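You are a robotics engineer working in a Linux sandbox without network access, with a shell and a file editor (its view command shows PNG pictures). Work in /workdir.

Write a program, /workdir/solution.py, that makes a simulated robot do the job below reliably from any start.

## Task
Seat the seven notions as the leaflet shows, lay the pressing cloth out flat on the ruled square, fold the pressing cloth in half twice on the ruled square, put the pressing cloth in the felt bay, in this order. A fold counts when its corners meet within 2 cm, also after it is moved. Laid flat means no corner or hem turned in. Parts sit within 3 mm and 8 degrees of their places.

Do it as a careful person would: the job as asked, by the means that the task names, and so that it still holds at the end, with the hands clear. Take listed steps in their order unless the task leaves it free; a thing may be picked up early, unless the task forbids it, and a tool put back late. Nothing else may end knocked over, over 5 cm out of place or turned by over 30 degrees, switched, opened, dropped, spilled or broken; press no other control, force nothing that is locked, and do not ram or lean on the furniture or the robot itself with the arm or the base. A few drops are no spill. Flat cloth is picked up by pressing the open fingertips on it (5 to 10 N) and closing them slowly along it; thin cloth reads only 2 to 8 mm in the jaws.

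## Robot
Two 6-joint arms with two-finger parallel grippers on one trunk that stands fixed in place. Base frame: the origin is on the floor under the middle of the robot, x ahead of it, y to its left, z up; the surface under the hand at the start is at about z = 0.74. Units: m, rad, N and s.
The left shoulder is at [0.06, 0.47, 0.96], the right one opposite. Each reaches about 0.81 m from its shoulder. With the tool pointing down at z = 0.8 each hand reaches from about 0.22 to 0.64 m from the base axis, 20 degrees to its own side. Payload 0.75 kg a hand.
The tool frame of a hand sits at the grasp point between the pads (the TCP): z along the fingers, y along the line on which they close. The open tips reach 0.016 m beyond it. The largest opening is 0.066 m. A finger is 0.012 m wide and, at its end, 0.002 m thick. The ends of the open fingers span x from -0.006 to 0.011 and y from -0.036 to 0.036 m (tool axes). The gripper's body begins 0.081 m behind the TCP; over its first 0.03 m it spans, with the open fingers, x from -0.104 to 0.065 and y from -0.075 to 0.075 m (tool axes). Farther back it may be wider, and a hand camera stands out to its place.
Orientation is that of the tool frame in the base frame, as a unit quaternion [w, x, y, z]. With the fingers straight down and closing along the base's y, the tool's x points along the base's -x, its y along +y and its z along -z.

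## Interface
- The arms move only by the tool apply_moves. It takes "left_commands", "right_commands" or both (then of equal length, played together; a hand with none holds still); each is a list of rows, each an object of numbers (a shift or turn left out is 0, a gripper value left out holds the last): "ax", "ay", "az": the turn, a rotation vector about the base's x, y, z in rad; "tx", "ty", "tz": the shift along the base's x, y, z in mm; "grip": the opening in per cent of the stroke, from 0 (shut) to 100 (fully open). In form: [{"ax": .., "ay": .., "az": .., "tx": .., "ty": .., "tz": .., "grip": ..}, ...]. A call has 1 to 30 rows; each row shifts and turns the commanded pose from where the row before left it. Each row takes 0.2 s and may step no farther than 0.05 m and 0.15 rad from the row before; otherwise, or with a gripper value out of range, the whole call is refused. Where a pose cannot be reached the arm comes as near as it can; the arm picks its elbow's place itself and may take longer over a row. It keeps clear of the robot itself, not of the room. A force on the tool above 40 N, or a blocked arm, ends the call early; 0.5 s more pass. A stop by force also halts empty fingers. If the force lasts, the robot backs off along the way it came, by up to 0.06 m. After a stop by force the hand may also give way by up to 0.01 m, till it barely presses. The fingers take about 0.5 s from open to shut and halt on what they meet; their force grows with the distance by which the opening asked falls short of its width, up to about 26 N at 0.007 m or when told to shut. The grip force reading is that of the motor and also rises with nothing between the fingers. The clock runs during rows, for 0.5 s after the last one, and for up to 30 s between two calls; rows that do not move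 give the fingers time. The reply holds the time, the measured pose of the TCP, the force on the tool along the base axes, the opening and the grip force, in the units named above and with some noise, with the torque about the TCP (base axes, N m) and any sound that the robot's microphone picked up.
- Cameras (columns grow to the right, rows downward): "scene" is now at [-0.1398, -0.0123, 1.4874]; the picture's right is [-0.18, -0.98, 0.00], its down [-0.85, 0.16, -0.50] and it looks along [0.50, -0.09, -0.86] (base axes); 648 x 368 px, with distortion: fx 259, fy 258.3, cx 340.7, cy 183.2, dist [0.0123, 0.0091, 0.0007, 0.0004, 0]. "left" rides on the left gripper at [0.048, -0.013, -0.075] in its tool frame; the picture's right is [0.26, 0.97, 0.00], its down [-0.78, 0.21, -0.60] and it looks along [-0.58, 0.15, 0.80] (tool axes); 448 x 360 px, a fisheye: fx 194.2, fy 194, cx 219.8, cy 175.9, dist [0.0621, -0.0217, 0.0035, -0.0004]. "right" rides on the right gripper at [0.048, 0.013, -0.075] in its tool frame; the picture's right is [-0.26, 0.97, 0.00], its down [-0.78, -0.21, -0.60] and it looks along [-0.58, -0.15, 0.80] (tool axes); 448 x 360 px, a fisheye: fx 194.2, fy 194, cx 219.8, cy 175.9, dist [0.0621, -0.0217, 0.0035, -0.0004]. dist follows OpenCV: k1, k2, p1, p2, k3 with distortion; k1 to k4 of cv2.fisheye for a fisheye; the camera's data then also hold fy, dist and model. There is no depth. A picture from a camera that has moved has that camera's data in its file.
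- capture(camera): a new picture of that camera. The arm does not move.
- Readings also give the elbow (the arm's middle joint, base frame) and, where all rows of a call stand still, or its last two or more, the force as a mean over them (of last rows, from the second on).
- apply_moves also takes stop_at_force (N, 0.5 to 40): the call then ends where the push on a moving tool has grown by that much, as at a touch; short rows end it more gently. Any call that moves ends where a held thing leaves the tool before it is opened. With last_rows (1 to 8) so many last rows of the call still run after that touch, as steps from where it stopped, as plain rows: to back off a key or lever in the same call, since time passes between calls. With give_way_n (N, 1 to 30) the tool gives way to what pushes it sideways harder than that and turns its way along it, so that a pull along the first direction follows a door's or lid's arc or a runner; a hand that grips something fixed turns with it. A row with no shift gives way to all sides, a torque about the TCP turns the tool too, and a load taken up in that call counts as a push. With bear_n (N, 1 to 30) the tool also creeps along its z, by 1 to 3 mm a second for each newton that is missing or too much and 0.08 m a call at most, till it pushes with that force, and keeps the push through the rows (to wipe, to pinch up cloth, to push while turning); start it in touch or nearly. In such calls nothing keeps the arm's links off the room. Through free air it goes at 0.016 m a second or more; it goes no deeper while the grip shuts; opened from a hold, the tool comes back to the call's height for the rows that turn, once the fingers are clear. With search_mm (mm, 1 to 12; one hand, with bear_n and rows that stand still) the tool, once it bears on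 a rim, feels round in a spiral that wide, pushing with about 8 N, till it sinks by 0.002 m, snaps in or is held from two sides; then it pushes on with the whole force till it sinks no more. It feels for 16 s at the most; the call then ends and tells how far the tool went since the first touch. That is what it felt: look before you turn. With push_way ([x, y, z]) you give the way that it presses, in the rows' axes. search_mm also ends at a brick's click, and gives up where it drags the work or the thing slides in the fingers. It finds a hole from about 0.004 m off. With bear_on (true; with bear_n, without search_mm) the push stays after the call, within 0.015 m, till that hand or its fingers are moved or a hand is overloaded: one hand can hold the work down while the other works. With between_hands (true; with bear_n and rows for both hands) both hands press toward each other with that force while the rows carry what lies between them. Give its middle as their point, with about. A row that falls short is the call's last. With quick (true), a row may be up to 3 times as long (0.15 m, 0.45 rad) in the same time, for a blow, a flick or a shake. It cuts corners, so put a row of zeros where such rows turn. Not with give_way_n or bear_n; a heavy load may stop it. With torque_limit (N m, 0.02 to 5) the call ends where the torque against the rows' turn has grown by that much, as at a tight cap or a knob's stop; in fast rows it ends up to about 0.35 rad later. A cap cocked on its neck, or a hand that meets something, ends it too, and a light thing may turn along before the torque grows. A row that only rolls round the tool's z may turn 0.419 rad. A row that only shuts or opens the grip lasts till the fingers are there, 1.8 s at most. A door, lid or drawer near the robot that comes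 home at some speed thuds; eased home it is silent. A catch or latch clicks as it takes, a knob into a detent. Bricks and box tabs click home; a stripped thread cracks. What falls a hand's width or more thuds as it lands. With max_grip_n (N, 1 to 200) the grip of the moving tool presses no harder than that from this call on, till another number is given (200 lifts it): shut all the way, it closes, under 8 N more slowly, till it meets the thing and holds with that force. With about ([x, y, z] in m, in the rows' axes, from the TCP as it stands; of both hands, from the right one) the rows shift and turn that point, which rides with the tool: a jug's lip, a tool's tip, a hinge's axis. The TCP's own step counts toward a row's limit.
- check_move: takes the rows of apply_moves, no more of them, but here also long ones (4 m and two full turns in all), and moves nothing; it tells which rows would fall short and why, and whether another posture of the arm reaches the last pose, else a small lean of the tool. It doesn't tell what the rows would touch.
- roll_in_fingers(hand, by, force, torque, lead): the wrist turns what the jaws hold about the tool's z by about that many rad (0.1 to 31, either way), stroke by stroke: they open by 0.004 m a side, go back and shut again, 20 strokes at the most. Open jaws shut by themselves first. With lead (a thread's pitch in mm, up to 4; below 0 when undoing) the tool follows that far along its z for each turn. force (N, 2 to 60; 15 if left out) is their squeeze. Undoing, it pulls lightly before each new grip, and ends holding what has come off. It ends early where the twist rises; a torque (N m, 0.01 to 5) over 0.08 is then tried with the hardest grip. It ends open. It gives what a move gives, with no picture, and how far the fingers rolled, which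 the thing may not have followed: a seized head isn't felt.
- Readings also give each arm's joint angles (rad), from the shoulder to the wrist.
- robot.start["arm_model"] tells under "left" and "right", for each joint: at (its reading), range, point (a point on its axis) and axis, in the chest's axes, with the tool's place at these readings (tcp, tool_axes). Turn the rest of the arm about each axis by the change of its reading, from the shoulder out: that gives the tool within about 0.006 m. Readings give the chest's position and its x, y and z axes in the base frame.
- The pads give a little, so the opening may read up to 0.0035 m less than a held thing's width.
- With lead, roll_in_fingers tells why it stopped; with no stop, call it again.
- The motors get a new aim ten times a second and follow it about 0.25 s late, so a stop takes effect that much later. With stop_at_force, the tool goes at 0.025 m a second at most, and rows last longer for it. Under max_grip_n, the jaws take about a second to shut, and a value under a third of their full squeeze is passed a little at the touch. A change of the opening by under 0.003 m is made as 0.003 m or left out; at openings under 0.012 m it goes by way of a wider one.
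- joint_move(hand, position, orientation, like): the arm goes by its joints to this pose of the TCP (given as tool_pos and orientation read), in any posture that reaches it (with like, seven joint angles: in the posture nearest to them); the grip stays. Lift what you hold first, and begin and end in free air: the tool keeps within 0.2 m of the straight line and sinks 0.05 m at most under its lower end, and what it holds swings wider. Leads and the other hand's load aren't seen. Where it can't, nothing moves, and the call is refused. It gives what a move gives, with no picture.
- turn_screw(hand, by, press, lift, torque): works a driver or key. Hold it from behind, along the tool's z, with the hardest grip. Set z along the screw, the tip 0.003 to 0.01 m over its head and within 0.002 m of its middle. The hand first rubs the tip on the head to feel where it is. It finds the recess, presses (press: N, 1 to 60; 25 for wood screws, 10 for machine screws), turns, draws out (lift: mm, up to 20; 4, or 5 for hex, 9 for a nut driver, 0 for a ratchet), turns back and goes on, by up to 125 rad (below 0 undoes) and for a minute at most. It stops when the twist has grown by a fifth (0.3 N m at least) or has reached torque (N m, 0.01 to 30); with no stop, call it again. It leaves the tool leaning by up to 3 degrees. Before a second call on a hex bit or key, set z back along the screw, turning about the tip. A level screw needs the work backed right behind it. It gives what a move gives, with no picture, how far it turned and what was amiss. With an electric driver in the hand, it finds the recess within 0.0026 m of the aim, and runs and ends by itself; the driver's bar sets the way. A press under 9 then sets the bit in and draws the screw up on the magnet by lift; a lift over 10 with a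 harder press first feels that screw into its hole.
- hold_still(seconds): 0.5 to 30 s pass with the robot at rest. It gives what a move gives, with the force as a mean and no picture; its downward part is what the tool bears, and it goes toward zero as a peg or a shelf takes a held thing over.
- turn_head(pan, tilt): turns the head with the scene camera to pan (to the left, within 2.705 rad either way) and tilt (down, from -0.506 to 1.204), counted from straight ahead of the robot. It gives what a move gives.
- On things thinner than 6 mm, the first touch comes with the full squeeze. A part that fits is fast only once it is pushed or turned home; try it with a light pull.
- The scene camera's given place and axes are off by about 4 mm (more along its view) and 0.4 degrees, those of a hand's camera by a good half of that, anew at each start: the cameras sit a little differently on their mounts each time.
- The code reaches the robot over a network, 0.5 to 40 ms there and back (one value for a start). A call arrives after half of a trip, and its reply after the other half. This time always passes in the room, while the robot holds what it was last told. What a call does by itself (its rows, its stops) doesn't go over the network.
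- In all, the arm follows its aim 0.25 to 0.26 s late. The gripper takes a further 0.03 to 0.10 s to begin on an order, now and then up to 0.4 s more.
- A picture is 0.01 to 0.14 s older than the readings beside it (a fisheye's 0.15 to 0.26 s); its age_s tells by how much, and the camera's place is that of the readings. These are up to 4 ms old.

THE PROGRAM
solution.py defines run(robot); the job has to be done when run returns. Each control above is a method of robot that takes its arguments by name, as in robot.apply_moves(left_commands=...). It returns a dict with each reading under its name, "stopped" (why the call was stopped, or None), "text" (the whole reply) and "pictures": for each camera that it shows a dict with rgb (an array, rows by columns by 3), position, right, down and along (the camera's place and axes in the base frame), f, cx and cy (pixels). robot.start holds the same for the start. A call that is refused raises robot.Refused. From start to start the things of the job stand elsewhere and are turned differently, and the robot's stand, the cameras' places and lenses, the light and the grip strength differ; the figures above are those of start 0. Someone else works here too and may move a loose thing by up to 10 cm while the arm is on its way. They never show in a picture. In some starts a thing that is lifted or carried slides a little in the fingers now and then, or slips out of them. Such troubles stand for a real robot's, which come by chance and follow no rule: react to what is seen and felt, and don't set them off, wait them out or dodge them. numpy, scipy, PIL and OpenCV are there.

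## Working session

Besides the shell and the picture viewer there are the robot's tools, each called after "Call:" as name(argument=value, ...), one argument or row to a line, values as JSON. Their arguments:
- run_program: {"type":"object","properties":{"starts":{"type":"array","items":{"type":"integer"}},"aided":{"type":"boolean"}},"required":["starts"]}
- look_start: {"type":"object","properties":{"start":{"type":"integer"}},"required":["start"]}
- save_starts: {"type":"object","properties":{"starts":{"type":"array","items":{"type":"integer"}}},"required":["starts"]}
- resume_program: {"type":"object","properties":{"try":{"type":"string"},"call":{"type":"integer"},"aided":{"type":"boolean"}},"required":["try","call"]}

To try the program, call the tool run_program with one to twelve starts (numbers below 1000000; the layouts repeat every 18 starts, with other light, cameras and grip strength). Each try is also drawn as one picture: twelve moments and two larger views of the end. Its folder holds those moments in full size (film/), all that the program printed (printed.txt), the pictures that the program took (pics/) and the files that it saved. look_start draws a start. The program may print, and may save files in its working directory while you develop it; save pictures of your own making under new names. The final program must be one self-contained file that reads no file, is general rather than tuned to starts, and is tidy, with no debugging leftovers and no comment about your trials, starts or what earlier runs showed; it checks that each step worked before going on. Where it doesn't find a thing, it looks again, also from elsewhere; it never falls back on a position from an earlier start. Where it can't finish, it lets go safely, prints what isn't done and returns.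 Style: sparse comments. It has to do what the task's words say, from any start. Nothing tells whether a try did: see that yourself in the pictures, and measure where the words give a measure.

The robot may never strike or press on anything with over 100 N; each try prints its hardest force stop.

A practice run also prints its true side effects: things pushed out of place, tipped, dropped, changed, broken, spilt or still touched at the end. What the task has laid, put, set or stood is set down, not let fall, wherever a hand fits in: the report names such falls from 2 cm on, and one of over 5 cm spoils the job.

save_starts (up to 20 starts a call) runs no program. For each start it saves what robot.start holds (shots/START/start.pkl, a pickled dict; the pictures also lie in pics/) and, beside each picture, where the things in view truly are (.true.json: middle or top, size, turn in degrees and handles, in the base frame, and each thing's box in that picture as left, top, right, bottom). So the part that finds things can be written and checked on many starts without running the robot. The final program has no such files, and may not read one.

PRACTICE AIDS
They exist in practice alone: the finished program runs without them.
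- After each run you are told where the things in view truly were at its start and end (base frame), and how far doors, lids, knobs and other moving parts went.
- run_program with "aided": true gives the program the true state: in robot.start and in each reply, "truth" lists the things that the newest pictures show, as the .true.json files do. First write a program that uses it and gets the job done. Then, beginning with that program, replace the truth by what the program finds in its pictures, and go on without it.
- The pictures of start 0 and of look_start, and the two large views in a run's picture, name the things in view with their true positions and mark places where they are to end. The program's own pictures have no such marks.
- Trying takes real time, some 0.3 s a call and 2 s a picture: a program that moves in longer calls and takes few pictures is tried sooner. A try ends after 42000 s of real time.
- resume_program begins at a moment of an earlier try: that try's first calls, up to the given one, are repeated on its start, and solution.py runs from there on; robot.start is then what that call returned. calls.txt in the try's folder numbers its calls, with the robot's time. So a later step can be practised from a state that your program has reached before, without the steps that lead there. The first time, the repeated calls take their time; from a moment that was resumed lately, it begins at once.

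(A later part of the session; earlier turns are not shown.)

Call:
run_program(
  starts=[1,2,3,4,5,6,8,9,10,12,13,14],
  aided=true,
)

```text
start 1: the program ran to its end; ended at 1095 s after 754 calls; force stops 0; side effects: none; picture: runs/085_start1/film.png
truly, at the start (base frame, m): blue cotton reel middle [0.292, 0.122, 0.764], turned 109.0 degrees; red cotton reel middle [0.392, 0.318, 0.764], turned -97.0 degrees; black cotton reel middle [0.354, 0.274, 0.764], turned 96.0 degrees; tailors thimble middle [0.338, 0.137, 0.755], turned -102.0 degrees; round tape measure middle [0.301, 0.314, 0.755], turned -97.0 degrees; little pincushion middle [0.29, 0.23, 0.763], turned -97.0 degrees; chalk pen middle [0.244, 0.203, 0.776], turned -31.0 degrees; pressing cloth middle [0.52, 0.291, 0.756], its own corners [[0.473, 0.396, 0.741], [0.46, 0.25, 0.74], [0.578, 0.237, 0.741], [0.589, 0.386, 0.741]], 30% lying open; ruled square top [0.4, -0.13, 0.74], turned -90.0 degrees; felt bay top [0.475, -0.465, 0.748], turned -90.0 degrees; pink notions tray middle [0.33, 0.23, 0.746], turned -97.0 degrees; leaflet middle [0.694, -0.098, 0.873], turned -96.0 degrees; patched orange t-shirt middle [0.756, 0.271, 0.778], its own corners (two of the hem, then the upper outer ends) [[0.786, 0.248, 0.745], [0.728, 0.259, 0.745], [0.661, 0.238, 0.745], [0.806, 0.314, 0.745]], the middle of its top edge [0.721, 0.275, 0.804], 17% lying open; mending basket middle [0.745, 0.265, 0.767], turned -90.0 degrees
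truly, at the end (base frame, m): blue cotton reel middle [0.32, -0.376, 0.768], turned 33.0 degrees; red cotton reel middle [0.32, -0.436, 0.768], turned 87.0 degrees; black cotton reel middle [0.32, -0.496, 0.768], turned -36.0 degrees; tailors thimble middle [0.32, -0.556, 0.759], turned 141.0 degrees; round tape measure middle [0.262, -0.386, 0.759], turned -89.0 degrees; little pincushion middle [0.31, 0.013, 0.759], turned -145.0 degrees; chalk pen middle [0.244, 0.203, 0.776], turned -31.0 degrees; pressing cloth middle [0.52, 0.291, 0.756], its own corners [[0.473, 0.396, 0.741], [0.46, 0.25, 0.74], [0.578, 0.237, 0.741], [0.589, 0.386, 0.741]], 30% lying open; ruled square top [0.4, -0.13, 0.74], turned -90.0 degrees; felt bay top [0.474, -0.466, 0.748], turned -90.0 degrees; pink notions tray middle [0.33, 0.23, 0.746], turned -97.0 degrees; wooden fitting tray middle [0.409, -0.466, 0.758], turned -90.0 degrees; folded blue t-shirt middle [0.705, -0.52, 0.771], turned -89.0 degrees; folded blue t-shirt middle [0.715, -0.516, 0.75], turned -91.0 degrees
98s:blu 1mm t0 | 165s:red 1mm t0 | 225s:bla 2mm t0 | 289s:thi 2mm t0 | 357s:tap 1mm t0 y-89 | 415s:pin FAIL | 454s:pin FAIL | 497s:pin FAIL | 538s:pin FAIL | 585s:pin FAIL | 625s:pin FAIL | 667s:pin FAIL | 705s:pin FAIL | 740s:pin FAIL
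FAILED the pincushion could not be seated

start 2: the program ran to its end; ended at 956 s after 780 calls; force stops 0; side effects: none; picture: runs/085_start2/film.png
truly, at the start (base frame, m): blue cotton reel middle [0.504, 0.128, 0.76], turned -159.0 degrees; red cotton reel middle [0.417, 0.139, 0.764], turned 53.0 degrees; black cotton reel middle [0.287, 0.176, 0.764], turned 87.0 degrees; tailors thimble middle [0.336, 0.159, 0.755], turned -97.0 degrees; round tape measure middle [0.391, 0.29, 0.755], turned 160.0 degrees; little pincushion middle [0.298, 0.286, 0.763], turned 33.0 degrees; chalk pen middle [0.301, 0.13, 0.776], turned -168.0 degrees; pressing cloth middle [0.57, 0.291, 0.756], its own corners [[0.523, 0.396, 0.741], [0.51, 0.25, 0.74], [0.628, 0.237, 0.741], [0.639, 0.386, 0.741]], 30% lying open; ruled square top [0.45, -0.13, 0.74], turned -90.0 degrees; felt bay top [0.525, -0.465, 0.748], turned -90.0 degrees; pink notions tray middle [0.362, 0.234, 0.746], turned -92.0 degrees
truly, at the end (base frame, m): blue cotton reel middle [0.367, -0.38, 0.768], turned 129.0 degrees; red cotton reel middle [0.368, -0.44, 0.768], turned 12.0 degrees; black cotton reel middle [0.369, -0.5, 0.768], turned -17.0 degrees; tailors thimble middle [0.369, -0.561, 0.759], turned 108.0 degrees; round tape measure middle [0.308, -0.391, 0.759], turned -89.0 degrees; little pincushion middle [0.31, -0.477, 0.767], turned -51.0 degrees; chalk pen middle [0.301, 0.13, 0.776], turned -168.0 degrees; pressing cloth middle [0.57, 0.291, 0.756], its own corners [[0.523, 0.396, 0.741], [0.51, 0.25, 0.74], [0.628, 0.237, 0.741], [0.639, 0.386, 0.741]], 30% lying open; ruled square top [0.45, -0.13, 0.74], turned -90.0 degrees; felt bay top [0.521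, -0.468, 0.748], turned -89.0 degrees; pink notions tray middle [0.362, 0.234, 0.746], turned -92.0 degrees; wooden fitting tray middle [0.456, -0.469, 0.758], turned -89.0 degrees; folded blue t-shirt middle [0.755, -0.52, 0.771], turned -89.0 degrees; folded blue t-shirt middle [0.765, -0.516, 0.75], turned -91.0 degrees
108s:blu 1mm t0 | 179s:red 1mm t0 | 243s:bla 1mm t0 | 306s:thi 1mm t0 | 385s:tap 1mm t0 y-90 | 453s:pin FAIL | 497s:pin FAIL | 538s:pin FAIL | 588s:pin FAIL | 608s:pin FAIL | 648s:pin FAIL | 691s:pin FAIL | 733s:pin FAIL | 776s:pin FAIL
FAILED the pincushion could not be seated

start 3: the program ran to its end; ended at 1000 s after 730 calls; force stops 4, the hardest at 40 N; side effects: none; picture: runs/085_start3/film.png
truly, at the start (base frame, m): blue cotton reel middle [0.334, 0.115, 0.764], turned -46.0 degrees; red cotton reel middle [0.315, 0.236, 0.764], turned -20.0 degrees; black cotton reel middle [0.345, 0.179, 0.764], turned -22.0 degrees; tailors thimble middle [0.392, 0.263, 0.755], turned -48.0 degrees; round tape measure middle [0.455, 0.065, 0.751], turned -150.0 degrees; little pincushion middle [0.266, 0.125, 0.763], turned 104.0 degrees; chalk pen middle [0.252, 0.062, 0.776], turned -48.0 degrees; pressing cloth middle [0.52, 0.241, 0.756], its own corners [[0.473, 0.346, 0.741], [0.46, 0.2, 0.74], [0.578, 0.187, 0.741], [0.589, 0.336, 0.741]], 30% lying open; ruled square top [0.4, -0.18, 0.74], turned -90.0 degrees; felt bay top [0.475, -0.515, 0.748], turned -90.0 degrees; pink notions tray middle [0.312, 0.165, 0.746], turned -90.0 degrees; leaflet middle [0.701, -0.163, 0.873], turned -93.0 degrees; wooden fitting tray middle [0.41, -0.515, 0.758], turned -90.0 degrees
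truly, at the end (base frame, m): blue cotton reel middle [0.319, -0.424, 0.768], turned -107.0 degrees; red cotton reel middle [0.319, -0.484, 0.768], turned -148.0 degrees; black cotton reel middle [0.319, -0.544, 0.768], turned -141.0 degrees; tailors thimble middle [0.319, -0.605, 0.759], turned 172.0 degrees; round tape measure middle [0.26, -0.433, 0.759], turned -89.0 degrees; little pincushion middle [0.261, -0.519, 0.767], turned 29.0 degrees; chalk pen middle [0.261, -0.599, 0.78], turned -148.0 degrees; pressing cloth middle [0.52, 0.241, 0.756], its own corners [[0.473, 0.346, 0.741], [0.46, 0.2, 0.74], [0.578, 0.187, 0.741], [0.589, 0.336, 0.741]], 30% lying open; ruled square top [0.4, -0.18, 0.74], turned -90.0 degrees; felt bay top [0.473, -0.514, 0.748], turned -90.0 degrees; wooden fitting tray middle [0.408, -0.514, 0.758], turned -90.0 degrees; pink notions tray middle [0.309, 0.16, 0.746], turned -90.0 degrees
109s:blu 1mm t0 | 177s:red 1mm t0 | 261s:bla 2mm t0 | 322s:thi 3mm t0 | 385s:tap 0mm t0 y-89 | 457s:pin FAIL | 511s:pin 2mm t0 | 522h:cha FAIL | 547s:cha FAIL | 585s:cha FAIL | 621s:cha FAIL | 649s:cha FAIL | 728s:cha 3mm t0

start 4: the program ran to its end; ended at 1271 s after 901 calls; force stops 0; side effects: none; picture: runs/085_start4/film.png
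truly, at the start (base frame, m): blue cotton reel middle [0.434, 0.161, 0.764], turned 82.0 degrees; red cotton reel middle [0.382, 0.104, 0.764], turned 111.0 degrees; black cotton reel middle [0.446, 0.226, 0.764], turned 150.0 degrees; tailors thimble middle [0.295, 0.111, 0.755], turned 57.0 degrees; round tape measure middle [0.352, 0.318, 0.755], turned 94.0 degrees; little pincushion middle [0.322, 0.226, 0.763], turned 37.0 degrees; chalk pen middle [0.349, 0.177, 0.776], turned -177.0 degrees; pressing cloth middle [0.57, 0.291, 0.756], its own corners [[0.523, 0.396, 0.741], [0.51, 0.25, 0.74], [0.628, 0.237, 0.741], [0.639, 0.386, 0.741]], 30% lying open; ruled square top [0.45, -0.13, 0.74], turned -90.0 degrees; felt bay top [0.525, -0.465, 0.748], turned -90.0 degrees; pink notions tray middle [0.375, 0.215, 0.746], turned -90.0 degrees
truly, at the end (base frame, m): blue cotton reel middle [0.364, -0.374, 0.768], turned 53.0 degrees; red cotton reel middle [0.365, -0.435, 0.768], turned -7.0 degrees; black cotton reel middle [0.365, -0.495, 0.768], turned 40.0 degrees; tailors thimble middle [0.365, -0.554, 0.759], turned -60.0 degrees; round tape measure middle [0.305, -0.385, 0.759], turned -90.0 degrees; little pincushion middle [0.316, 0.014, 0.759], turned 17.0 degrees; chalk pen middle [0.349, 0.177, 0.776], turned -177.0 degrees; pressing cloth middle [0.57, 0.291, 0.756], its own corners [[0.523, 0.396, 0.741], [0.51, 0.25, 0.74], [0.628, 0.237, 0.741], [0.639, 0.386, 0.741]], 30% lying open; ruled square top [0.45, -0.13, 0.74], turned -90.0 degrees; felt bay top [0.518, -0.464, 0.748], turned -90.0 degrees; pink notions tray middle [0.375, 0.215, 0.746], turned -90.0 degrees; wooden fitting tray middle [0.453, -0.465, 0.758], turned -90.0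 degrees; folded blue t-shirt middle [0.755, -0.52, 0.771], turned -89.0 degrees; folded blue t-shirt middle [0.765, -0.516, 0.75], turned -91.0 degrees
51h:blu FAIL | 141s:blu 1mm t0 | 203s:red 1mm t0 | 259s:bla FAIL | 297s:bla FAIL | 348s:bla 1mm t0 | 410s:thi 1mm t0 | 484s:tap 0mm t0 y-89 | 544s:pin FAIL | 589s:pin FAIL | 634s:pin FAIL | 675s:pin FAIL | 721s:pin FAIL | 763s:pin FAIL | 802s:pin FAIL | 843s:pin FAIL | 882s:pin FAIL
FAILED the pincushion could not be seated

start 5: the program ran to its end; ended at 815 s after 577 calls; force stops 0; side effects: none; picture: runs/085_start5/film.png
truly, at the start (base frame, m): blue cotton reel middle [0.321, 0.177, 0.764], turned 115.0 degrees; red cotton reel middle [0.451, 0.204, 0.76], turned -140.0 degrees; black cotton reel middle [0.346, 0.337, 0.764], turned -41.0 degrees; tailors thimble middle [0.394, 0.249, 0.755], turned -153.0 degrees; round tape measure middle [0.272, 0.31, 0.755], turned -87.0 degrees; little pincushion middle [0.252, 0.217, 0.763], turned -31.0 degrees; chalk pen middle [0.322, 0.259, 0.776], turned -27.0 degrees; pressing cloth middle [0.52, 0.341, 0.756], its own corners [[0.473, 0.446, 0.741], [0.46, 0.3, 0.74], [0.578, 0.287, 0.741], [0.589, 0.436, 0.741]], 30% lying open; ruled square top [0.4, -0.08, 0.74], turned -90.0 degrees; felt bay top [0.475, -0.415, 0.748], turned -90.0 degrees; pink notions tray middle [0.316, 0.232, 0.746], turned -87.0 degrees
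truly, at the end (base frame, m): blue cotton reel middle [0.321, -0.325, 0.768], turned 64.0 degrees; red cotton reel middle [0.321, -0.385, 0.768], turned 177.0 degrees; black cotton reel middle [0.321, -0.445, 0.768], turned 180.0 degrees; tailors thimble middle [0.324, 0.022, 0.749], turned 141.0 degrees; round tape measure middle [0.274, 0.306, 0.755], turned -88.0 degrees; little pincushion middle [0.252, 0.213, 0.763], turned -32.0 degrees; chalk pen middle [0.322, 0.254, 0.776], turned -28.0 degrees; pressing cloth middle [0.52, 0.341, 0.756], its own corners [[0.473, 0.446, 0.741], [0.46, 0.3, 0.74], [0.578, 0.287, 0.741], [0.589, 0.436, 0.741]], 30% lying open; ruled square top [0.4, -0.08, 0.74], turned -90.0 degrees; felt bay top [0.474, -0.415, 0.748], turned -90.0 degrees; pink notions tray middle [0.316, 0.227, 0.746], turned -88.0 degrees; wooden fitting tray middle [0.409, -0.415, 0.758], turned -90.0 degrees; folded blue t-shirt middle [0.705, -0.47, 0.771], turned -89.0 degrees; folded blue t-shirt middle [0.715, -0.466, 0.75], turned -91.0 degrees
102s:blu 1mm t0 | 171s:red 2mm t0 | 225s:bla FAIL | 273s:bla FAIL | 320s:bla FAIL | 371s:bla FAIL | 427s:bla 2mm t0 | 479s:thi FAIL | 506s:thi FAIL
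FAILED the thimble could not be seated

start 6: the program ran to its end; ended at 974 s after 692 calls; force stops 0; side effects: none; picture: runs/085_start6/film.png
truly, at the start (base frame, m): blue cotton reel middle [0.438, 0.187, 0.76], turned -99.0 degrees; red cotton reel middle [0.347, 0.37, 0.764], turned 47.0 degrees; black cotton reel middle [0.375, 0.297, 0.764], turned -90.0 degrees; tailors thimble middle [0.299, 0.167, 0.755], turned -105.0 degrees; round tape measure middle [0.279, 0.324, 0.755], turned -69.0 degrees; little pincushion middle [0.313, 0.25, 0.763], turned -54.0 degrees; chalk pen middle [0.242, 0.157, 0.776], turned -7.0 degrees; pressing cloth middle [0.519, 0.341, 0.756], its own corners [[0.473, 0.446, 0.741], [0.46, 0.3, 0.74], [0.577, 0.287, 0.741], [0.589, 0.436, 0.741]], 30% lying open; ruled square top [0.4, -0.08, 0.74], turned -90.0 degrees; felt bay top [0.475, -0.415, 0.748], turned -90.0 degrees; pink notions tray middle [0.325, 0.265, 0.746], turned -90.0 degrees
truly, at the end (base frame, m): blue cotton reel middle [0.313, -0.326, 0.768], turned -149.0 degrees; red cotton reel middle [0.313, -0.386, 0.768], turned -2.0 degrees; black cotton reel middle [0.313, -0.447, 0.768], turned -42.0 degrees; tailors thimble middle [0.313, -0.507, 0.759], turned 131.0 degrees; round tape measure middle [0.254, -0.337, 0.759], turned -89.0 degrees; little pincushion middle [0.254, -0.422, 0.767], turned -134.0 degrees; chalk pen middle [0.242, 0.157, 0.776], turned -7.0 degrees; pressing cloth middle [0.519, 0.341, 0.756], its own corners [[0.473, 0.446, 0.741], [0.46, 0.3, 0.74], [0.577, 0.287, 0.741], [0.589, 0.436, 0.741]], 30% lying open; ruled square top [0.4, -0.08, 0.74], turned -90.0 degrees; felt bay top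 [0.467, -0.417, 0.748], turned -90.0 degrees; pink notions tray middle [0.325, 0.265, 0.746], turned -90.0 degrees; wooden fitting tray middle [0.402, -0.417, 0.758], turned -90.0 degrees; folded blue t-shirt middle [0.705, -0.469, 0.771], turned -89.0 degrees; folded blue t-shirt middle [0.715, -0.465, 0.75], turned -91.0 degrees
119s:blu 2mm t0 | 129h:red FAIL | 253s:red 2mm t0 | 331s:bla FAIL | 420s:bla 3mm t0 | 482s:thi 1mm t0 | 552s:tap 1mm t0 y-89 | 619s:pin 1mm t0 | 635h:cha FAIL
FAILED the chalk pen could not be seated

start 8: the program ran to its end; ended at 691 s after 504 calls; force stops 0; side effects: none; picture: runs/085_start8/film.png
truly, at the start (base frame, m): blue cotton reel middle [0.348, 0.258, 0.764], turned 149.0 degrees; red cotton reel middle [0.293, 0.188, 0.764], turned -59.0 degrees; black cotton reel middle [0.379, 0.058, 0.764], turned 38.0 degrees; tailors thimble middle [0.23, 0.088, 0.755], turned 109.0 degrees; round tape measure middle [0.383, 0.192, 0.755], turned -9.0 degrees; little pincushion middle [0.337, 0.126, 0.763], turned 24.0 degrees; chalk pen middle [0.23, 0.179, 0.776], turned 42.0 degrees; pressing cloth middle [0.52, 0.241, 0.756], its own corners [[0.473, 0.346, 0.741], [0.46, 0.2, 0.74], [0.578, 0.187, 0.741], [0.589, 0.336, 0.741]], 30% lying open; ruled square top [0.4, -0.18, 0.74], turned -90.0 degrees; felt bay top [0.475, -0.515, 0.748], turned -90.0 degrees; pink notions tray middle [0.312, 0.165, 0.746], turned -94.0 degrees; leaflet middle [0.74, -0.183, 0.873], turned -93.0 degrees
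truly, at the end (base frame, m): blue cotton reel middle [0.319, -0.425, 0.768], turned 70.0 degrees; red cotton reel middle [0.32, -0.485, 0.768], turned -176.0 degrees; black cotton reel middle [0.319, -0.545, 0.768], turned -79.0 degrees; tailors thimble middle [0.319, -0.605, 0.759], turned 125.0 degrees; round tape measure middle [0.261, -0.435, 0.759], turned -91.0 degrees; little pincushion middle [0.261, -0.519, 0.767], turned -65.0 degrees; chalk pen middle [0.261, -0.599, 0.78], turned -66.0 degrees; pressing cloth middle [0.52, 0.241, 0.756], its own corners [[0.473, 0.346, 0.741], [0.46, 0.2, 0.74], [0.578, 0.187, 0.741], [0.589, 0.336, 0.741]], 30% lying open; ruled square top [0.4, -0.18, 0.74], turned -90.0 degrees; felt bay top [0.473, -0.515, 0.748], turned -90.0 degrees; wooden fitting tray middle [0.408, -0.515, 0.758], turned -90.0 degrees; pink notions tray middle [0.312, 0.165, 0.746], turned -94.0 degrees
117s:blu 1mm t0 | 180s:red 1mm t0 | 238s:bla 1mm t0 | 304s:thi 2mm t0 | 368s:tap 1mm t0 y-91 | 442s:pin 1mm t0 | 502s:cha 1mm t0

start 9: the program ran to its end; ended at 896 s after 647 calls; force stops 0; side effects: none; picture: runs/085_start9/film.png
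truly, at the start (base frame, m): blue cotton reel middle [0.303, 0.128, 0.764], turned -158.0 degrees; red cotton reel middle [0.288, 0.179, 0.764], turned -172.0 degrees; black cotton reel middle [0.456, 0.111, 0.76], turned 163.0 degrees; tailors thimble middle [0.356, 0.145, 0.755], turned -172.0 degrees; round tape measure middle [0.292, 0.275, 0.755], turned 129.0 degrees; little pincushion middle [0.381, 0.22, 0.763], turned 144.0 degrees; chalk pen middle [0.242, 0.127, 0.776], turned -17.0 degrees; pressing cloth middle [0.52, 0.291, 0.756], its own corners [[0.473, 0.396, 0.741], [0.46, 0.25, 0.74], [0.578, 0.237, 0.741], [0.589, 0.386, 0.741]], 30% lying open; ruled square top [0.4, -0.13, 0.74], turned -90.0 degrees; felt bay top [0.475, -0.465, 0.748], turned -90.0 degrees; pink notions tray middle [0.31, 0.209, 0.746], turned -92.0 degrees; leaflet middle [0.715, -0.148, 0.873], turned -90.0 degrees; wooden fitting tray middle [0.41, -0.465, 0.758], turned -90.0 degrees
truly, at the end (base frame, m): blue cotton reel middle [0.319, -0.375, 0.768], turned 147.0 degrees; red cotton reel middle [0.317, -0.434, 0.768], turned -171.0 degrees; black cotton reel middle [0.317, -0.494, 0.768], turned 46.0 degrees; tailors thimble middle [0.316, -0.555, 0.759], turned 69.0 degrees; round tape measure middle [0.259, -0.385, 0.759], turned -90.0 degrees; little pincushion middle [0.258, -0.469, 0.767], turned 58.0 degrees; chalk pen middle [0.258, -0.55, 0.78], turned -102.0 degrees; pressing cloth middle [0.52, 0.291, 0.756], its own corners [[0.473, 0.396, 0.741], [0.46, 0.25, 0.74], [0.578, 0.237, 0.741], [0.589, 0.386, 0.741]], 30% lying open; ruled square top [0.4, -0.13, 0.74], turned -90.0 degrees; felt bay top [0.471, -0.465, 0.748], turned -90.0 degrees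; wooden fitting tray middle [0.406, -0.465, 0.758], turned -90.0 degrees; pink notions tray middle [0.31, 0.209, 0.746], turned -92.0 degrees; folded blue t-shirt middle [0.705, -0.52, 0.771], turned -89.0 degrees
106s:blu 2mm t0 | 167s:red 0mm t0 | 235s:bla 2mm t0 | 299s:thi 2mm t0 | 377s:tap 2mm t0 y-90 | 435s:pin FAIL | 485s:pin FAIL | 531s:pin FAIL | 577s:pin 1mm t0 | 644s:cha 3mm t0

start 10: the program ran to its end; ended at 825 s after 611 calls; force stops 0; side effects: none; picture: runs/085_start10/film.png
truly, at the start (base frame, m): blue cotton reel middle [0.401, 0.105, 0.764], turned 25.0 degrees; red cotton reel middle [0.39, 0.325, 0.764], turned -132.0 degrees; black cotton reel middle [0.377, 0.234, 0.764], turned 136.0 degrees; tailors thimble middle [0.45, 0.154, 0.751], turned 45.0 degrees; round tape measure middle [0.3, 0.322, 0.755], turned -104.0 degrees; little pincushion middle [0.253, 0.23, 0.763], turned -157.0 degrees; chalk pen middle [0.323, 0.27, 0.776], turned -146.0 degrees; pressing cloth middle [0.52, 0.291, 0.756], its own corners [[0.473, 0.396, 0.741], [0.46, 0.25, 0.74], [0.578, 0.237, 0.741], [0.589, 0.386, 0.741]], 30% lying open; ruled square top [0.4, -0.13, 0.74], turned -90.0 degrees; felt bay top [0.475, -0.465, 0.748], turned -90.0 degrees; pink notions tray middle [0.325, 0.215, 0.746], turned -90.0 degrees; patched orange t-shirt middle [0.756, 0.271, 0.778], its own corners (two of the hem, then the upper outer ends) [[0.786, 0.248, 0.745], [0.728, 0.259, 0.745], [0.661, 0.238, 0.745], [0.806, 0.314, 0.745]], the middle of its top edge [0.721, 0.275, 0.804], 17% lying open; mending basket middle [0.745, 0.265, 0.767], turned -90.0 degrees; leaflet middle [0.731, -0.124, 0.873], turned -82.0 degrees
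truly, at the end (base frame, m): blue cotton reel middle [0.318, -0.374, 0.768], turned -32.0 degrees; red cotton reel middle [0.318, -0.434, 0.768], turned 87.0 degrees; black cotton reel middle [0.318, -0.494, 0.768], turned 13.0 degrees; tailors thimble middle [0.318, -0.555, 0.759], turned -87.0 degrees; round tape measure middle [0.258, -0.384, 0.759], turned -89.0 degrees; little pincushion middle [0.258, -0.469, 0.767], turned 134.0 degrees; chalk pen middle [0.258, -0.549, 0.78], turned 109.0 degrees; pressing cloth middle [0.52, 0.291, 0.756], its own corners [[0.473, 0.396, 0.741], [0.46, 0.25, 0.74], [0.578, 0.237, 0.741], [0.589, 0.386, 0.741]], 30% lying open; ruled square top [0.4, -0.13, 0.74], turned -90.0 degrees; felt bay top [0.471, -0.465, 0.748], turned -90.0 degrees; wooden fitting tray middle [0.406, -0.465, 0.758], turned -90.0 degrees; pink notions tray middle [0.326, 0.215, 0.746], turned -90.0 degrees
107s:blu 3mm t0 | 179s:red 3mm t0 | 251s:bla 4mm t0 | 315s:thi 2mm t0 | 388s:tap 4mm t0 y-89 | 446s:pin FAIL | 488s:pin FAIL | 538s:pin 4mm t0 | 609s:cha 4mm t0

start 12: the program ran to its end; ended at 732 s after 544 calls; force stops 0; side effects: none; picture: runs/085_start12/film.png
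truly, at the start (base frame, m): blue cotton reel middle [0.375, 0.069, 0.764], turned -90.0 degrees; red cotton reel middle [0.365, 0.268, 0.764], turned -70.0 degrees; black cotton reel middle [0.375, 0.197, 0.764], turned -90.0 degrees; tailors thimble middle [0.325, 0.063, 0.755], turned -112.0 degrees; round tape measure middle [0.258, 0.258, 0.755], turned -13.0 degrees; little pincushion middle [0.294, 0.141, 0.763], turned 36.0 degrees; chalk pen middle [0.43, 0.063, 0.772], turned 117.0 degrees; pressing cloth middle [0.52, 0.241, 0.756], its own corners [[0.473, 0.346, 0.741], [0.46, 0.2, 0.74], [0.578, 0.187, 0.741], [0.589, 0.336, 0.741]], 30% lying open; ruled square top [0.4, -0.18, 0.74], turned -90.0 degrees; felt bay top [0.475, -0.515, 0.748], turned -90.0 degrees; pink notions tray middle [0.325, 0.165, 0.746], turned -90.0 degrees; leaflet middle [0.705, -0.216, 0.873], turned -88.0 degrees; wooden fitting tray middle [0.41, -0.515, 0.758], turned -90.0 degrees
truly, at the end (base frame, m): blue cotton reel middle [0.319, -0.425, 0.768], turned -168.0 degrees; red cotton reel middle [0.319, -0.485, 0.768], turned 160.0 degrees; black cotton reel middle [0.319, -0.546, 0.768], turned 144.0 degrees; tailors thimble middle [0.319, -0.605, 0.759], turned 145.0 degrees; round tape measure middle [0.26, -0.436, 0.759], turned -90.0 degrees; little pincushion middle [0.261, -0.521, 0.767], turned -42.0 degrees; chalk pen middle [0.261, -0.6, 0.78], turned 12.0 degrees; pressing cloth middle [0.52, 0.241, 0.756], its own corners [[0.473, 0.346, 0.741], [0.46, 0.2, 0.74], [0.578, 0.187, 0.741], [0.589, 0.336, 0.741]], 30% lying open; ruled square top [0.4, -0.18, 0.74], turned -90.0 degrees; felt bay top [0.472, -0.515, 0.748], turned -90.0 degrees; wooden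 fitting tray middle [0.407, -0.515, 0.758], turned -90.0 degrees; pink notions tray middle [0.324, 0.165, 0.746], turned -90.0 degrees
104s:blu 1mm t0 | 166s:red 2mm t0 | 228s:bla 1mm t0 | 300s:thi 3mm t0 | 358s:tap FAIL y-88 | 415s:tap 1mm t0 y-90 | 479s:pin 0mm t0 | 542s:cha 2mm t0

start 13: the program ran to its end; ended at 1133 s after 829 calls; force stops 0; side effects: none; picture: runs/085_start13/film.png
truly, at the start (base frame, m): blue cotton reel middle [0.455, 0.136, 0.76], turned -50.0 degrees; red cotton reel middle [0.359, 0.211, 0.764], turned 135.0 degrees; black cotton reel middle [0.364, 0.159, 0.764], turned -175.0 degrees; tailors thimble middle [0.312, 0.133, 0.755], turned -170.0 degrees; round tape measure middle [0.29, 0.281, 0.755], turned -139.0 degrees; little pincushion middle [0.243, 0.2, 0.763], turned 153.0 degrees; chalk pen middle [0.231, 0.13, 0.776], turned -21.0 degrees; pressing cloth middle [0.519, 0.291, 0.756], its own corners [[0.473, 0.396, 0.741], [0.46, 0.25, 0.74], [0.578, 0.237, 0.741], [0.589, 0.386, 0.741]], 30% lying open; ruled square top [0.4, -0.13, 0.74], turned -90.0 degrees; felt bay top [0.475, -0.465, 0.748], turned -90.0 degrees; pink notions tray middle [0.309, 0.204, 0.746], turned -87.0 degrees
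truly, at the end (base frame, m): blue cotton reel middle [0.315, -0.376, 0.768], turned -125.0 degrees; red cotton reel middle [0.316, -0.437, 0.768], turned 15.0 degrees; black cotton reel middle [0.316, -0.497, 0.768], turned 72.0 degrees; tailors thimble middle [0.316, -0.556, 0.759], turned 82.0 degrees; round tape measure middle [0.256, -0.388, 0.759], turned -88.0 degrees; little pincushion middle [0.311, 0.015, 0.759], turned 89.0 degrees; chalk pen middle [0.231, 0.13, 0.776], turned -21.0 degrees; pressing cloth middle [0.519, 0.291, 0.756], its own corners [[0.473, 0.396, 0.741], [0.46, 0.25, 0.74], [0.578, 0.237, 0.741], [0.589, 0.386, 0.741]], 30% lying open; ruled square top [0.4, -0.13, 0.74], turned -90.0 degrees; felt bay top [0.469, -0.466, 0.748], turned -90.0 degrees; pink notions tray middle [0.309, 0.204, 0.746], turned -87.0 degrees; wooden fitting tray middle [0.404, -0.466, 0.758], turned -90.0 degrees; folded blue t-shirt middle [0.705, -0.519, 0.771], turned -89.0 degrees; folded blue t-shirt middle [0.715, -0.515, 0.75], turned -91.0 degrees
124s:blu 2mm t0 | 195s:red 4mm t0 | 242s:bla FAIL | 295s:bla 4mm t0 | 354s:thi 5mm t0 | 423s:tap 2mm t0 y-88 | 492s:pin FAIL | 532s:pin FAIL | 566s:pin FAIL | 607s:pin FAIL | 649s:pin FAIL | 693s:pin FAIL | 731s:pin FAIL | 771s:pin FAIL | 811s:pin FAIL
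FAILED the pincushion could not be seated

start 14: the program ran to its end; ended at 433 s after 268 calls; force stops 0; side effects: none; picture: runs/085_start14/film.png
truly, at the start (base frame, m): blue cotton reel middle [0.342, 0.06, 0.764], turned -137.0 degrees; red cotton reel middle [0.307, 0.25, 0.764], turned -177.0 degrees; black cotton reel middle [0.238, 0.152, 0.764], turned 111.0 degrees; tailors thimble middle [0.436, 0.11, 0.751], turned 168.0 degrees; round tape measure middle [0.253, 0.268, 0.755], turned 0.0 degrees; little pincushion middle [0.327, 0.124, 0.763], turned 93.0 degrees; chalk pen middle [0.319, 0.181, 0.776], turned 94.0 degrees; pressing cloth middle [0.52, 0.241, 0.756], its own corners [[0.473, 0.346, 0.741], [0.46, 0.2, 0.74], [0.578, 0.187, 0.741], [0.589, 0.336, 0.741]], 30% lying open; ruled square top [0.4, -0.18, 0.74], turned -90.0 degrees; felt bay top [0.475, -0.515, 0.748], turned -90.0 degrees; pink notions tray middle [0.313, 0.165, 0.746], turned -93.0 degrees; leaflet middle [0.714, -0.144, 0.873], turned -89.0 degrees; wooden fitting tray middle [0.41, -0.515, 0.758], turned -90.0 degrees
truly, at the end (base frame, m): blue cotton reel middle [0.322, -0.425, 0.768], turned 154.0 degrees; red cotton reel middle [0.321, -0.485, 0.768], turned 60.0 degrees; black cotton reel middle [0.238, 0.152, 0.764], turned 111.0 degrees; tailors thimble middle [0.436, 0.11, 0.751], turned 168.0 degrees; round tape measure middle [0.253, 0.268, 0.755], turned 0.0 degrees; little pincushion middle [0.327, 0.124, 0.763], turned 93.0 degrees; chalk pen middle [0.319, 0.181, 0.776], turned 94.0 degrees; pressing cloth middle [0.52, 0.241, 0.756], its own corners [[0.473, 0.346, 0.741], [0.46, 0.2, 0.74], [0.578, 0.187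, 0.741], [0.589, 0.336, 0.741]], 30% lying open; ruled square top [0.4, -0.18, 0.74], turned -90.0 degrees; felt bay top [0.474, -0.515, 0.748], turned -90.0 degrees; pink notions tray middle [0.313, 0.165, 0.746], turned -93.0 degrees; wooden fitting tray middle [0.409, -0.515, 0.758], turned -90.0 degrees; folded blue t-shirt middle [0.705, -0.57, 0.771], turned -89.0 degrees; folded blue t-shirt middle [0.715, -0.566, 0.75], turned -91.0 degrees
144s:blu 2mm t0 | 212s:red 2mm t0
FAILED the black reel could not be seated
```

```bash
cd /workdir; f(){ echo "-- $1"; awk -v a=$2 -v b=$3 '{n=($1 ~ /^[0-9]+$/)?$1:n; if(n>=a && n<=b) print}' runs/085_start$1/log.txt | cut -c1-150 | head -${4:-14}; }; f 1 357 454; f 2 385 497 16; f 3 385 585 22; f 4 40 60; f 4 203 297; f 5 171 273 12; f 5 427 600; f 6 119 135; f 6 253 331;  f 6 619 700; f 12 300 358; f 13 195 242; f 14 0 60;  f 14 212 300 4
```

```text
-- 1
357 seat_notion tape measure True [-0.7 -0.2  0. ] tilt 0 yaw -89.0
   off [ 1.8  0.6 49.1] 4.5 [-0.9 -0.4 28.6] 0.84
415 seat_notion pincushion False [ 0.6 -0.2 14. ] tilt 2 yaw 153.0
   off [-1.2  1.1 48.6] 2.3 [-3.7 -0.2 23.6] 0.84
454 seat_notion pincushion False [-1.2 -0.1 14. ] tilt 1 yaw 153.0
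   off [ 1.4  0.3 48. ] 0.9 [ 0.2 -0.3 29.1] 0.77
-- 2
385 seat_notion tape measure True [-0.9  0.4  0. ] tilt 0 yaw -90.0
   off [ 1.5 -0.5 48. ] 3.6 [-0.5 -0.4 28. ] 0.82
   off [-0.9  0.3 14.5] 1.9 [ 0.2 -0.5 29.4] 0.88
   in  [ 1.1 -0.3  0.3] 2.1 [-2.  -0.5 30.1] 0.77 [ 2.1 -0.1  4.2]
   down [ 1.1 -0.3  0.3] [ 2.1 -0.1  4.2]
   home [-4.7  0.9  9.3] 6.3 0.83 True
453 seat_notion pincushion False [ 0.2 -0.4  0. ] tilt 0 yaw -50.0
466 found 9 [('pincu', 0), ('chalk', 0)]
   off [-3.  -0.1 47.1] 6.3 [-1.  -0.4 28.3] 0.86
   off [ 0.8  0.6 13.7] 4.2 [-2.5 -0.  27.9] 0.77
   off [-0.7  0.1 15.1] 2.3 [-1.5 -0.2 28.2] 0.84
   in  [ 1.  -0.6  2. ] 1.9 [-3.8 -0.9 29.2] 0.82 [ 0.5 -0.9  4.2]
   down [ 1.  -0.6  2. ] [ 0.5 -0.9  4.2]
   home [-4.2  1.   8.5] 4.5 0.81 True
497 seat_notion pincushion False [ 0.  -0.1  0. ] tilt 0 yaw -50.0
-- 3
385 seat_notion tape measure True [0.4 0.  0. ] tilt 0 yaw -89.0
   off [ 1.5 -0.4 46.1] 1.3 [-1.9 -0.8 30.5] 0.86
   off [-0.3  0.5 15.8] 0.4 [-1.9 -0.4 29.3] 0.81
449 hold r True 0.0364 [-1.6 -0.7 32.1] 0.84 [-2.9  0.1 -2.7] 12
   in  [-0.2 -0.6  1.6] 12.0 [-1.6 -0.7 32.1] 0.84 [-0.8 -2.2 14.6]
452 hold r True 0.0364 [-1.7 -1.1 31.4] 0.79 [-2.5 -0.2 -2.7] 13
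   off [-1.7  0.2 14.7] 11.4 [-1.7 -1.1 31.4] 0.79
457 seat_notion pincushion False [-1.2  0.4 16. ] tilt 2 yaw 29.0
   off [-0.2  0.5 46.2] 0.4 [ 1.3 -0.4 28.6] 0.77
   off [ 1.6 -0.3 14.7] 1.5 [ 0.4 -0.1 29.2] 0.7
   in  [ 0.7 -0.1  1.6] 0.3 [-0.4 -0.3 29.8] 0.77 [ 1.6 -1.8  3.1]
   down [ 0.7 -0.1  1.6] [ 1.6 -1.8  3.1]
   home [ 0.6 -0.2 -2.2] 0.0 0.91 True
511 seat_notion pincushion True [ 2.  -0.9  0. ] tilt 0 yaw 29.0
522 spot chalk pen False [ 1.3  0.5 -0.8] 0
522 hand_over chalk pen False [ -9.4 657.1  -4. ] tilt 0 yaw -48.0
544 found 20 [('chalk', 2)]
   [call 545 stop] stopped in row 23 (right hand): the force on the tool passed its limit at 40 N (the readings are from after the stop) (hand on the 
547 spot chalk pen False [ 1.4  1.4 -1.1] 0
547 seat_notion chalk pen False [ -9.4 657.1  -4. ] tilt 0 yaw -48.0
581 found 26 [('chalk', 2)]
585 spot chalk pen False [ 2.1  1.3 -0.5] 0
-- 4
48 found 17 [('blue ', 3), ('red r', 3), ('black', 3), ('thimb', 0), ('tape ', 1), ('pincu', 1), ('chalk', 2)]
51 spot blue reel False [97.6 17.4 -2.8] 0
51 hand_over blue reel False [-32.7 518.2  -4. ] tilt 0 yaw 78.0
-- 4
203 seat_notion red reel True [0.8 0.7 0. ] tilt 0 yaw -7.0
259 seat_notion black reel False [-1.4 -0.3 57. ] tilt 1 yaw 104.0
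297 seat_notion black reel False [ 0.1 -0.2 58. ] tilt 0 yaw 104.0
   off [ 1.5 -2.5 57.3] 2.3 [ 1.4 -0.5 30. ] 0.83
   off [ 1.2 -0.3 35.1] 0.4 [ 1.1 -0.7 30.2] 0.81
   in  [-0.8 -0.1 23.9] 1.5 [ 1.3 -0.5 29.4] 0.9 [2.7 1.4 4.2]
   down [-2.   0.9  2. ] [3.2 0.7 6.7]
   home [ 0.8 -0.5  1.1] 1.8 0.87 True
-- 5
171 seat_notion red reel True [-2.3 -0.7  0. ] tilt 0 yaw 177.0
225 seat_notion black reel False [ 0.6 -0.7 58. ] tilt 1 yaw -97.0
273 seat_notion black reel False [-2.7 -1.6 55. ] tilt 1 yaw -99.0
-- 5
427 seat_notion black reel True [-1.4 -0.9  0. ] tilt 0 yaw 180.0
474 hold r True 0.0186 [-5.3  0.1 21.2] 0.65 [-1.2  0.1 -0.2] 0
479 seat_notion thimble False [-0.5 -1.9 52.5] tilt 0 yaw 68.0
506 spot thimble False [-14.4  -7.3   2.5] 94
506 seat_notion thimble False [  1.5 527.1 -10.5] tilt 94 yaw 141.0
577 found 55 [('thimb', None), ('tape ', 2), ('pincu', 1), ('chalk', 2)]
Traceback (most recent call last):
  File "solution.py", line 1893, in devrun
    try: body(SPY)
         ~~~~^^^^^
  File "solution.py", line 2030, in body
    try: seat_notions(rig); rig.park(L,R); mark(rig,'seated')
         ~~~~~~~~~~~~^^^^^
  File "solution.py", line 1514, in seat_notions
-- 6
119 seat_notion blue reel True [-1.6 -0.2  0. ] tilt 0 yaw -149.0
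129 spot red reel False [ 2.8 39.2 -2.1] 0
129 hand_over red reel False [ 21.2 715.8  -4. ] tilt 0 yaw 48.0
-- 6
253 seat_notion red reel True [-2.2  0.4  0. ] tilt 0 yaw -2.0
   off [ 0.3 -0.9 56. ] 0.6 [-0.5 -0.5 28.7] 0.88
   off [ 1.2  1.3 35.9] 0.9 [-0.  -0.5 28.1] 0.84
   in  [-2.3 -0.3 28.4] 1.4 [-0.6 -0.6 26. ] 0.85 [-4.2 -0.3 18.5]
   off [-0.  -0.1 34. ] 2.0 [-0.8 -0.6 26. ] 0.84
   in  [-0.   0.2 20.4] 0.9 [-0.7 -0.8 26.1] 0.87 [ 0.8 -1.6  2.9]
   down [-3.8  0.7  0.6] [ 1.3 -0.1  7.9]
   home [-3.7  0.5 -1. ] 0.3 0.9 False
331 seat_notion black reel False [-5.1  0.6  0. ] tilt 0 yaw -134.0
-- 6
619 seat_notion pincushion True [-1.3  0.2  0. ] tilt 0 yaw -134.0
631 found 11 [('chalk', 1)]
635 spot chalk pen False [-0.6 -0.5 -0.7] 0
635 hand_over chalk pen False [-13.4 659.2  -4. ] tilt 0 yaw -7.0
692 found 55 [('chalk', None)]
Traceback (most recent call last):
  File "solution.py", line 1893, in devrun
    try: body(SPY)
         ~~~~^^^^^
  File "solution.py", line 2030, in body
    try: seat_notions(rig); rig.park(L,R); mark(rig,'seated')
         ~~~~~~~~~~~~^^^^^
  File "solution.py", line 1514, in seat_notions
    raise Failed(f"the {notion.name} could not be seated")
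-- 12
300 seat_notion thimble True [-0.   2.7 -0.5] tilt 0 yaw 145.0
311 spot tape measure True [-3.7 -0.3  0.5] 0
   [call 315 stop] stopped in row 4 (left hand): the held thing left the tool; the commanded pose is now the measured one []
   off [-0.4 -1.8 47.8] 1.0 [-0.  -0.3 28.8] 0.84
358 seat_notion tape measure False [ 0.6  0.4 15. ] tilt 2 yaw -88.0
   [call 390 stop] stopped in row 4 (right hand): the held thing left the tool; the commanded pose is now the measured one []
   off [-0.9 -1.5 44.6] 0.3 [ 3.2 -0.3 29.2] 0.81
   off [-1.5 -0.3 17.2] 0.3 [ 3.6 -0.3 27.6] 0.88
-- 13
195 seat_notion red reel True [-4.3  0.9  0. ] tilt 0 yaw 16.0
242 seat_notion black reel False [-4.5  0.8 54. ] tilt 1 yaw 151.0
   off [-2.7 -0.5 56. ] 0.5 [ 0.3 -0.1 29.8] 0.86
   off [-1.1  0.3 35.1] 0.5 [ 0.2 -0.  29.7] 0.81
   in  [-0.6  0.5 22.7] 0.5 [ 0.4 -0.1 29.3] 0.83 [3.3 1.2 3.3]
   down [-0.6 -0.1  1.6] [ 2.8 -1.6  3.3]
   home [-0.3 -0.5  0.8] 1.4 0.87 True
-- 14
== call 26 t 37.1 calibrated
-- 14
212 seat_notion red reel True [1.4 0.6 0. ] tilt 0 yaw 60.0
268 found 54 [('black', None), ('thimb', 3), ('tape ', 2), ('pincu', 2), ('chalk', 3)]
Traceback (most recent call last):
  File "solution.py", line 1893, in devrun
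```

```bash
cd /workdir && grep -h "stop\]" runs/085_start3/log.txt | cut -c1-330; cat > t_tray2.py <<'E'
from dev import *
import os
def tray_views():
    for r in sorted(glob.glob('runs/085_start*')):
        r=os.path.basename(r)
        for v in views(r+'/') if False else views(r[:0]+r+'/../'+r):
            if not v.fisheye or 'wooden fitting tray' not in v.truth or v.pose.p[1]>v.mat.p[1]-0.17 or 'calib' in v.tag: continue
            t=v.truth['wooden fitting tray']; c=tpos(v,'wooden fitting tray'); v.tray=flat_pose(c[0],c[1],np.radians(t['yaw']+90),TABLE+BOARD); v.run=r[9:]
            N=the_notions(); v.hidden=[]; v.seated=[]
            for n,nm in zip(N,NAMES):
                if nm not in v.truth: continue
                p=tpos(v,nm)-UP*n.height/2
                if getattr(v,'name',None)==n.name: v.hidden.append((v.pose*v.mount.inverse()*Pose(*v.hold))(n.points))
                elif length(p-v.tray(n.seat))<0.006: v.hidden.append(p+n.points); v.seated.append(n)
            yield v
if __name__=='__main__':
    bad=[]; n=0
    for v in tray_views():
        clear=in_clear(v,v.hidden); f=fit_tray(v,clear,v.tray,[5,3,2,2]); n+=1
        if not f.sure: bad.append((v,f,clear))
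    print(n,len(bad),[(v.run,v.call,int(f.good.sum()),int(f.shown)) for v,f,_ in bad][::3])
    ims=[]
    for v,f,clear in bad[::len(bad)//8][:8]:
        im=big(v.rgb*(0.5+0.5*clear[...,None]),1.3)
        curve=joined([s.outline(v.tray*flat_pose(*c,0,0),v.pose.p) for c,s in TRAY_MARKS]+[(v.tray(TRAY_LINES[0]),TRAY_LINES[1])]); uv=v.project(f.change(curve[0]))
        dots(im,uv[f.good],1.3,(0,255,0),1); dots(im,uv[~f.good],1.3,(255,0,0),1)
        ims.append(label(im[::-1,::-1][100:,100:480],f'{v.run} {v.call} {f.good.sum()}/{f.shown}'))
    show('a',montage(ims,4,1.0))
E
sed -i "s#glob.glob(f'/workdir/runs/{run}\*/log.pkl')\[0\]#(glob.glob(f'/workdir/runs/{run}/log.pkl')+glob.glob(f'/workdir/runs/{run}*/log.pkl'))[0]#" dev.py; sed -i "s#views(r+'/') if False else views(r\[:0\]+r+'/../'+r)#views(r)#" t_tray2.py; python3 t_tray2.py
```

```text
   [call 545 stop] stopped in row 23 (right hand): the force on the tool passed its limit at 40 N (the readings are from after the stop) (hand on the other arm); the commanded pose is now the measured one []
   [call 619 stop] stopped in row 23 (right hand): the force on the tool passed its limit at 40 N (the readings are from after the stop) (hand on the other arm); the commanded pose is now the measured one []
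   [call 647 stop] stopped in row 23 (right hand): the force on the tool passed its limit at 40 N (the readings are from after the stop) (hand on the other arm); the commanded pose is now the measured one []
   [call 695 stop] stopped in row 23 (right hand): the force on the tool passed its limit at 40 N (the readings are from after the stop) (hand on the other arm); the commanded pose is now the measured one []
583 93 [('1', 415, 99, 161), ('1', 538, 95, 152), ('1', 667, 109, 171), ('10', 306, 59, 91), ('10', 446, 64, 141), ('10', 530, 92, 145), ('12', 406, 103, 171), ('13', 517, 104, 164), ('13', 566, 99, 155), ('13', 693, 68, 161), ('14', 72, 187, 327), ('2', 485, 93, 151), ('2', 565, 109, 169), ('2', 619, 140, 224), ('2', 699, 111, 204), ('2', 758, 106, 165), ('3', 551, 147, 227), ('4', 297, 119, 229), ('4', 634, 96, 153), ('4', 721, 93, 153), ('4', 843, 97, 153), ('5', 240, 178, 289), ('5', 273, 99, 204), ('5', 293, 136, 274), ('5', 338, 153, 253), ('5', 385, 169, 281), ('5', 496, 131, 239), ('5', 518, 123, 260), ('6', 187, 181, 300), ('6', 420, 110, 198), ('9', 482, 103, 172)]
```

View /workdir/view/a.png

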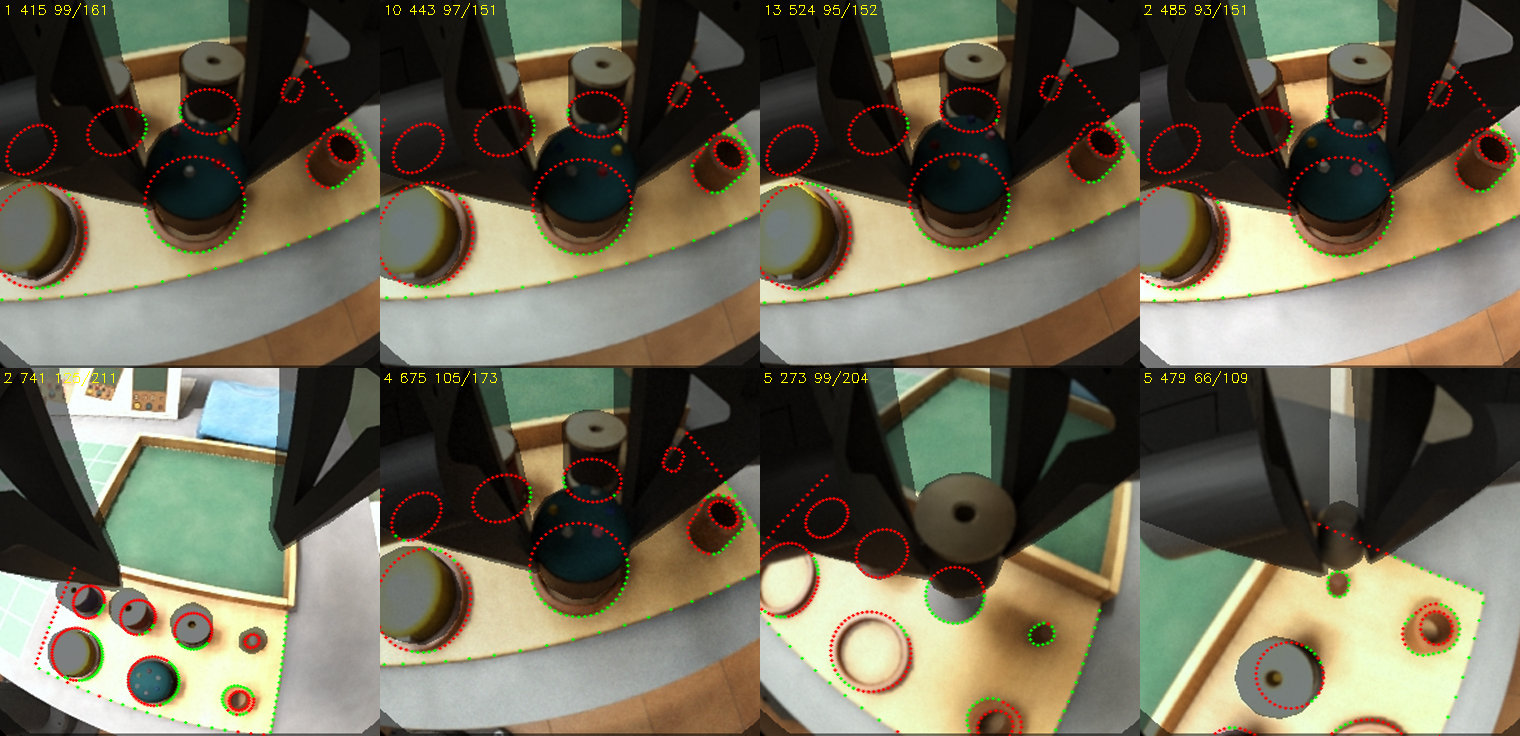

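```bash
cd /workdir && python3 - <<'E'
p='src/e_tray_sight.py'; s=open(p).read()
s=s.replace('''    fit.shown = (sample(clear, view.project(fit.change(curve[0]))) > 0.5).sum()
    fit.sure = fit.good.sum() > max(45, 0.65 * fit.shown)
''','''    shown = (sample(clear, view.project(fit.change(curve[0]))) > 0.5).sum()
    fit.near = (np.abs(fit.miss) < 0.6 + 0.0009 * view.focal[0] / length(curve[0] - view.pose.p)).sum()
    fit.sure, fit.shown = fit.near > max(45, 0.65 * shown), shown
''').replace("key=lambda fit: fit.good.sum()).pose","key=lambda fit: fit.near).pose")
open(p,'w').write(s)
E
cat > t_tray3.py <<'E'
from t_tray2 import *
A=[];B=[]; rng=np.random.default_rng(0)
for i,v in enumerate(tray_views()):
    clear=in_clear(v,v.hidden); f=fit_tray(v,clear,v.tray,[5,3,2,2]); A.append((f.near/max(f.shown,1),f.near,v.run,v.call))
    g=fit_tray(v,clear,v.tray.shifted(rng.uniform(0.012,0.07)*heading(rng.uniform(0,7))),[5,3,2,2])
    if length((g.pose([-.11,0,0])-f.pose([-.11,0,0]))[:2])>0.004: B.append(g.near/max(g.shown,1))
print(np.percentile([a[0] for a in A],[0,1,2,5,10,50]),np.percentile(B,[50,90,99,100]),len(B)); print([(round(float(a[0]),2),int(a[1]))+a[2:] for a in sorted(A)[:14]])
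E
python3 t_tray3.py; cat > t_z.py <<'E'
from dev import *
ims=[]; N=the_notions()
def add(run,call,i,half=0.06):
    for v in views(run):
        if v.call in call and v.fisheye:
            c=tpos(v,NAMES[i]); im,_=zoom(v,c,half,200); ims.append(label(im,f'{run[9:]} {v.call} {v.tag[:6]}'))
exec(sys.argv[1]); show('a',montage(ims,8,1.0))
E
python3 t_z.py "add('085_start3',[522,547,585],6); add('085_start6',list(range(625,660)),6); add('085_start5',list(range(455,520)),3,0.04); add('085_start14',list(range(27,55)),2)"
```

```text
[0.3263 0.5847 0.6093 0.6722 0.7265 0.8324] [0.1062 0.2051 0.3463 0.4348] 582
[(0.33, 31, '13', 348), (0.34, 32, '3', 316), (0.53, 138, '5', 518), (0.54, 154, '14', 254), (0.57, 137, '6', 340), (0.58, 119, '2', 699), (0.58, 148, '5', 546), (0.59, 120, '5', 225), (0.6, 164, '5', 293), (0.6, 124, '5', 320), (0.6, 197, '14', 72), (0.61, 145, '5', 496), (0.61, 124, '5', 371), (0.61, 125, '5', 273)]
```

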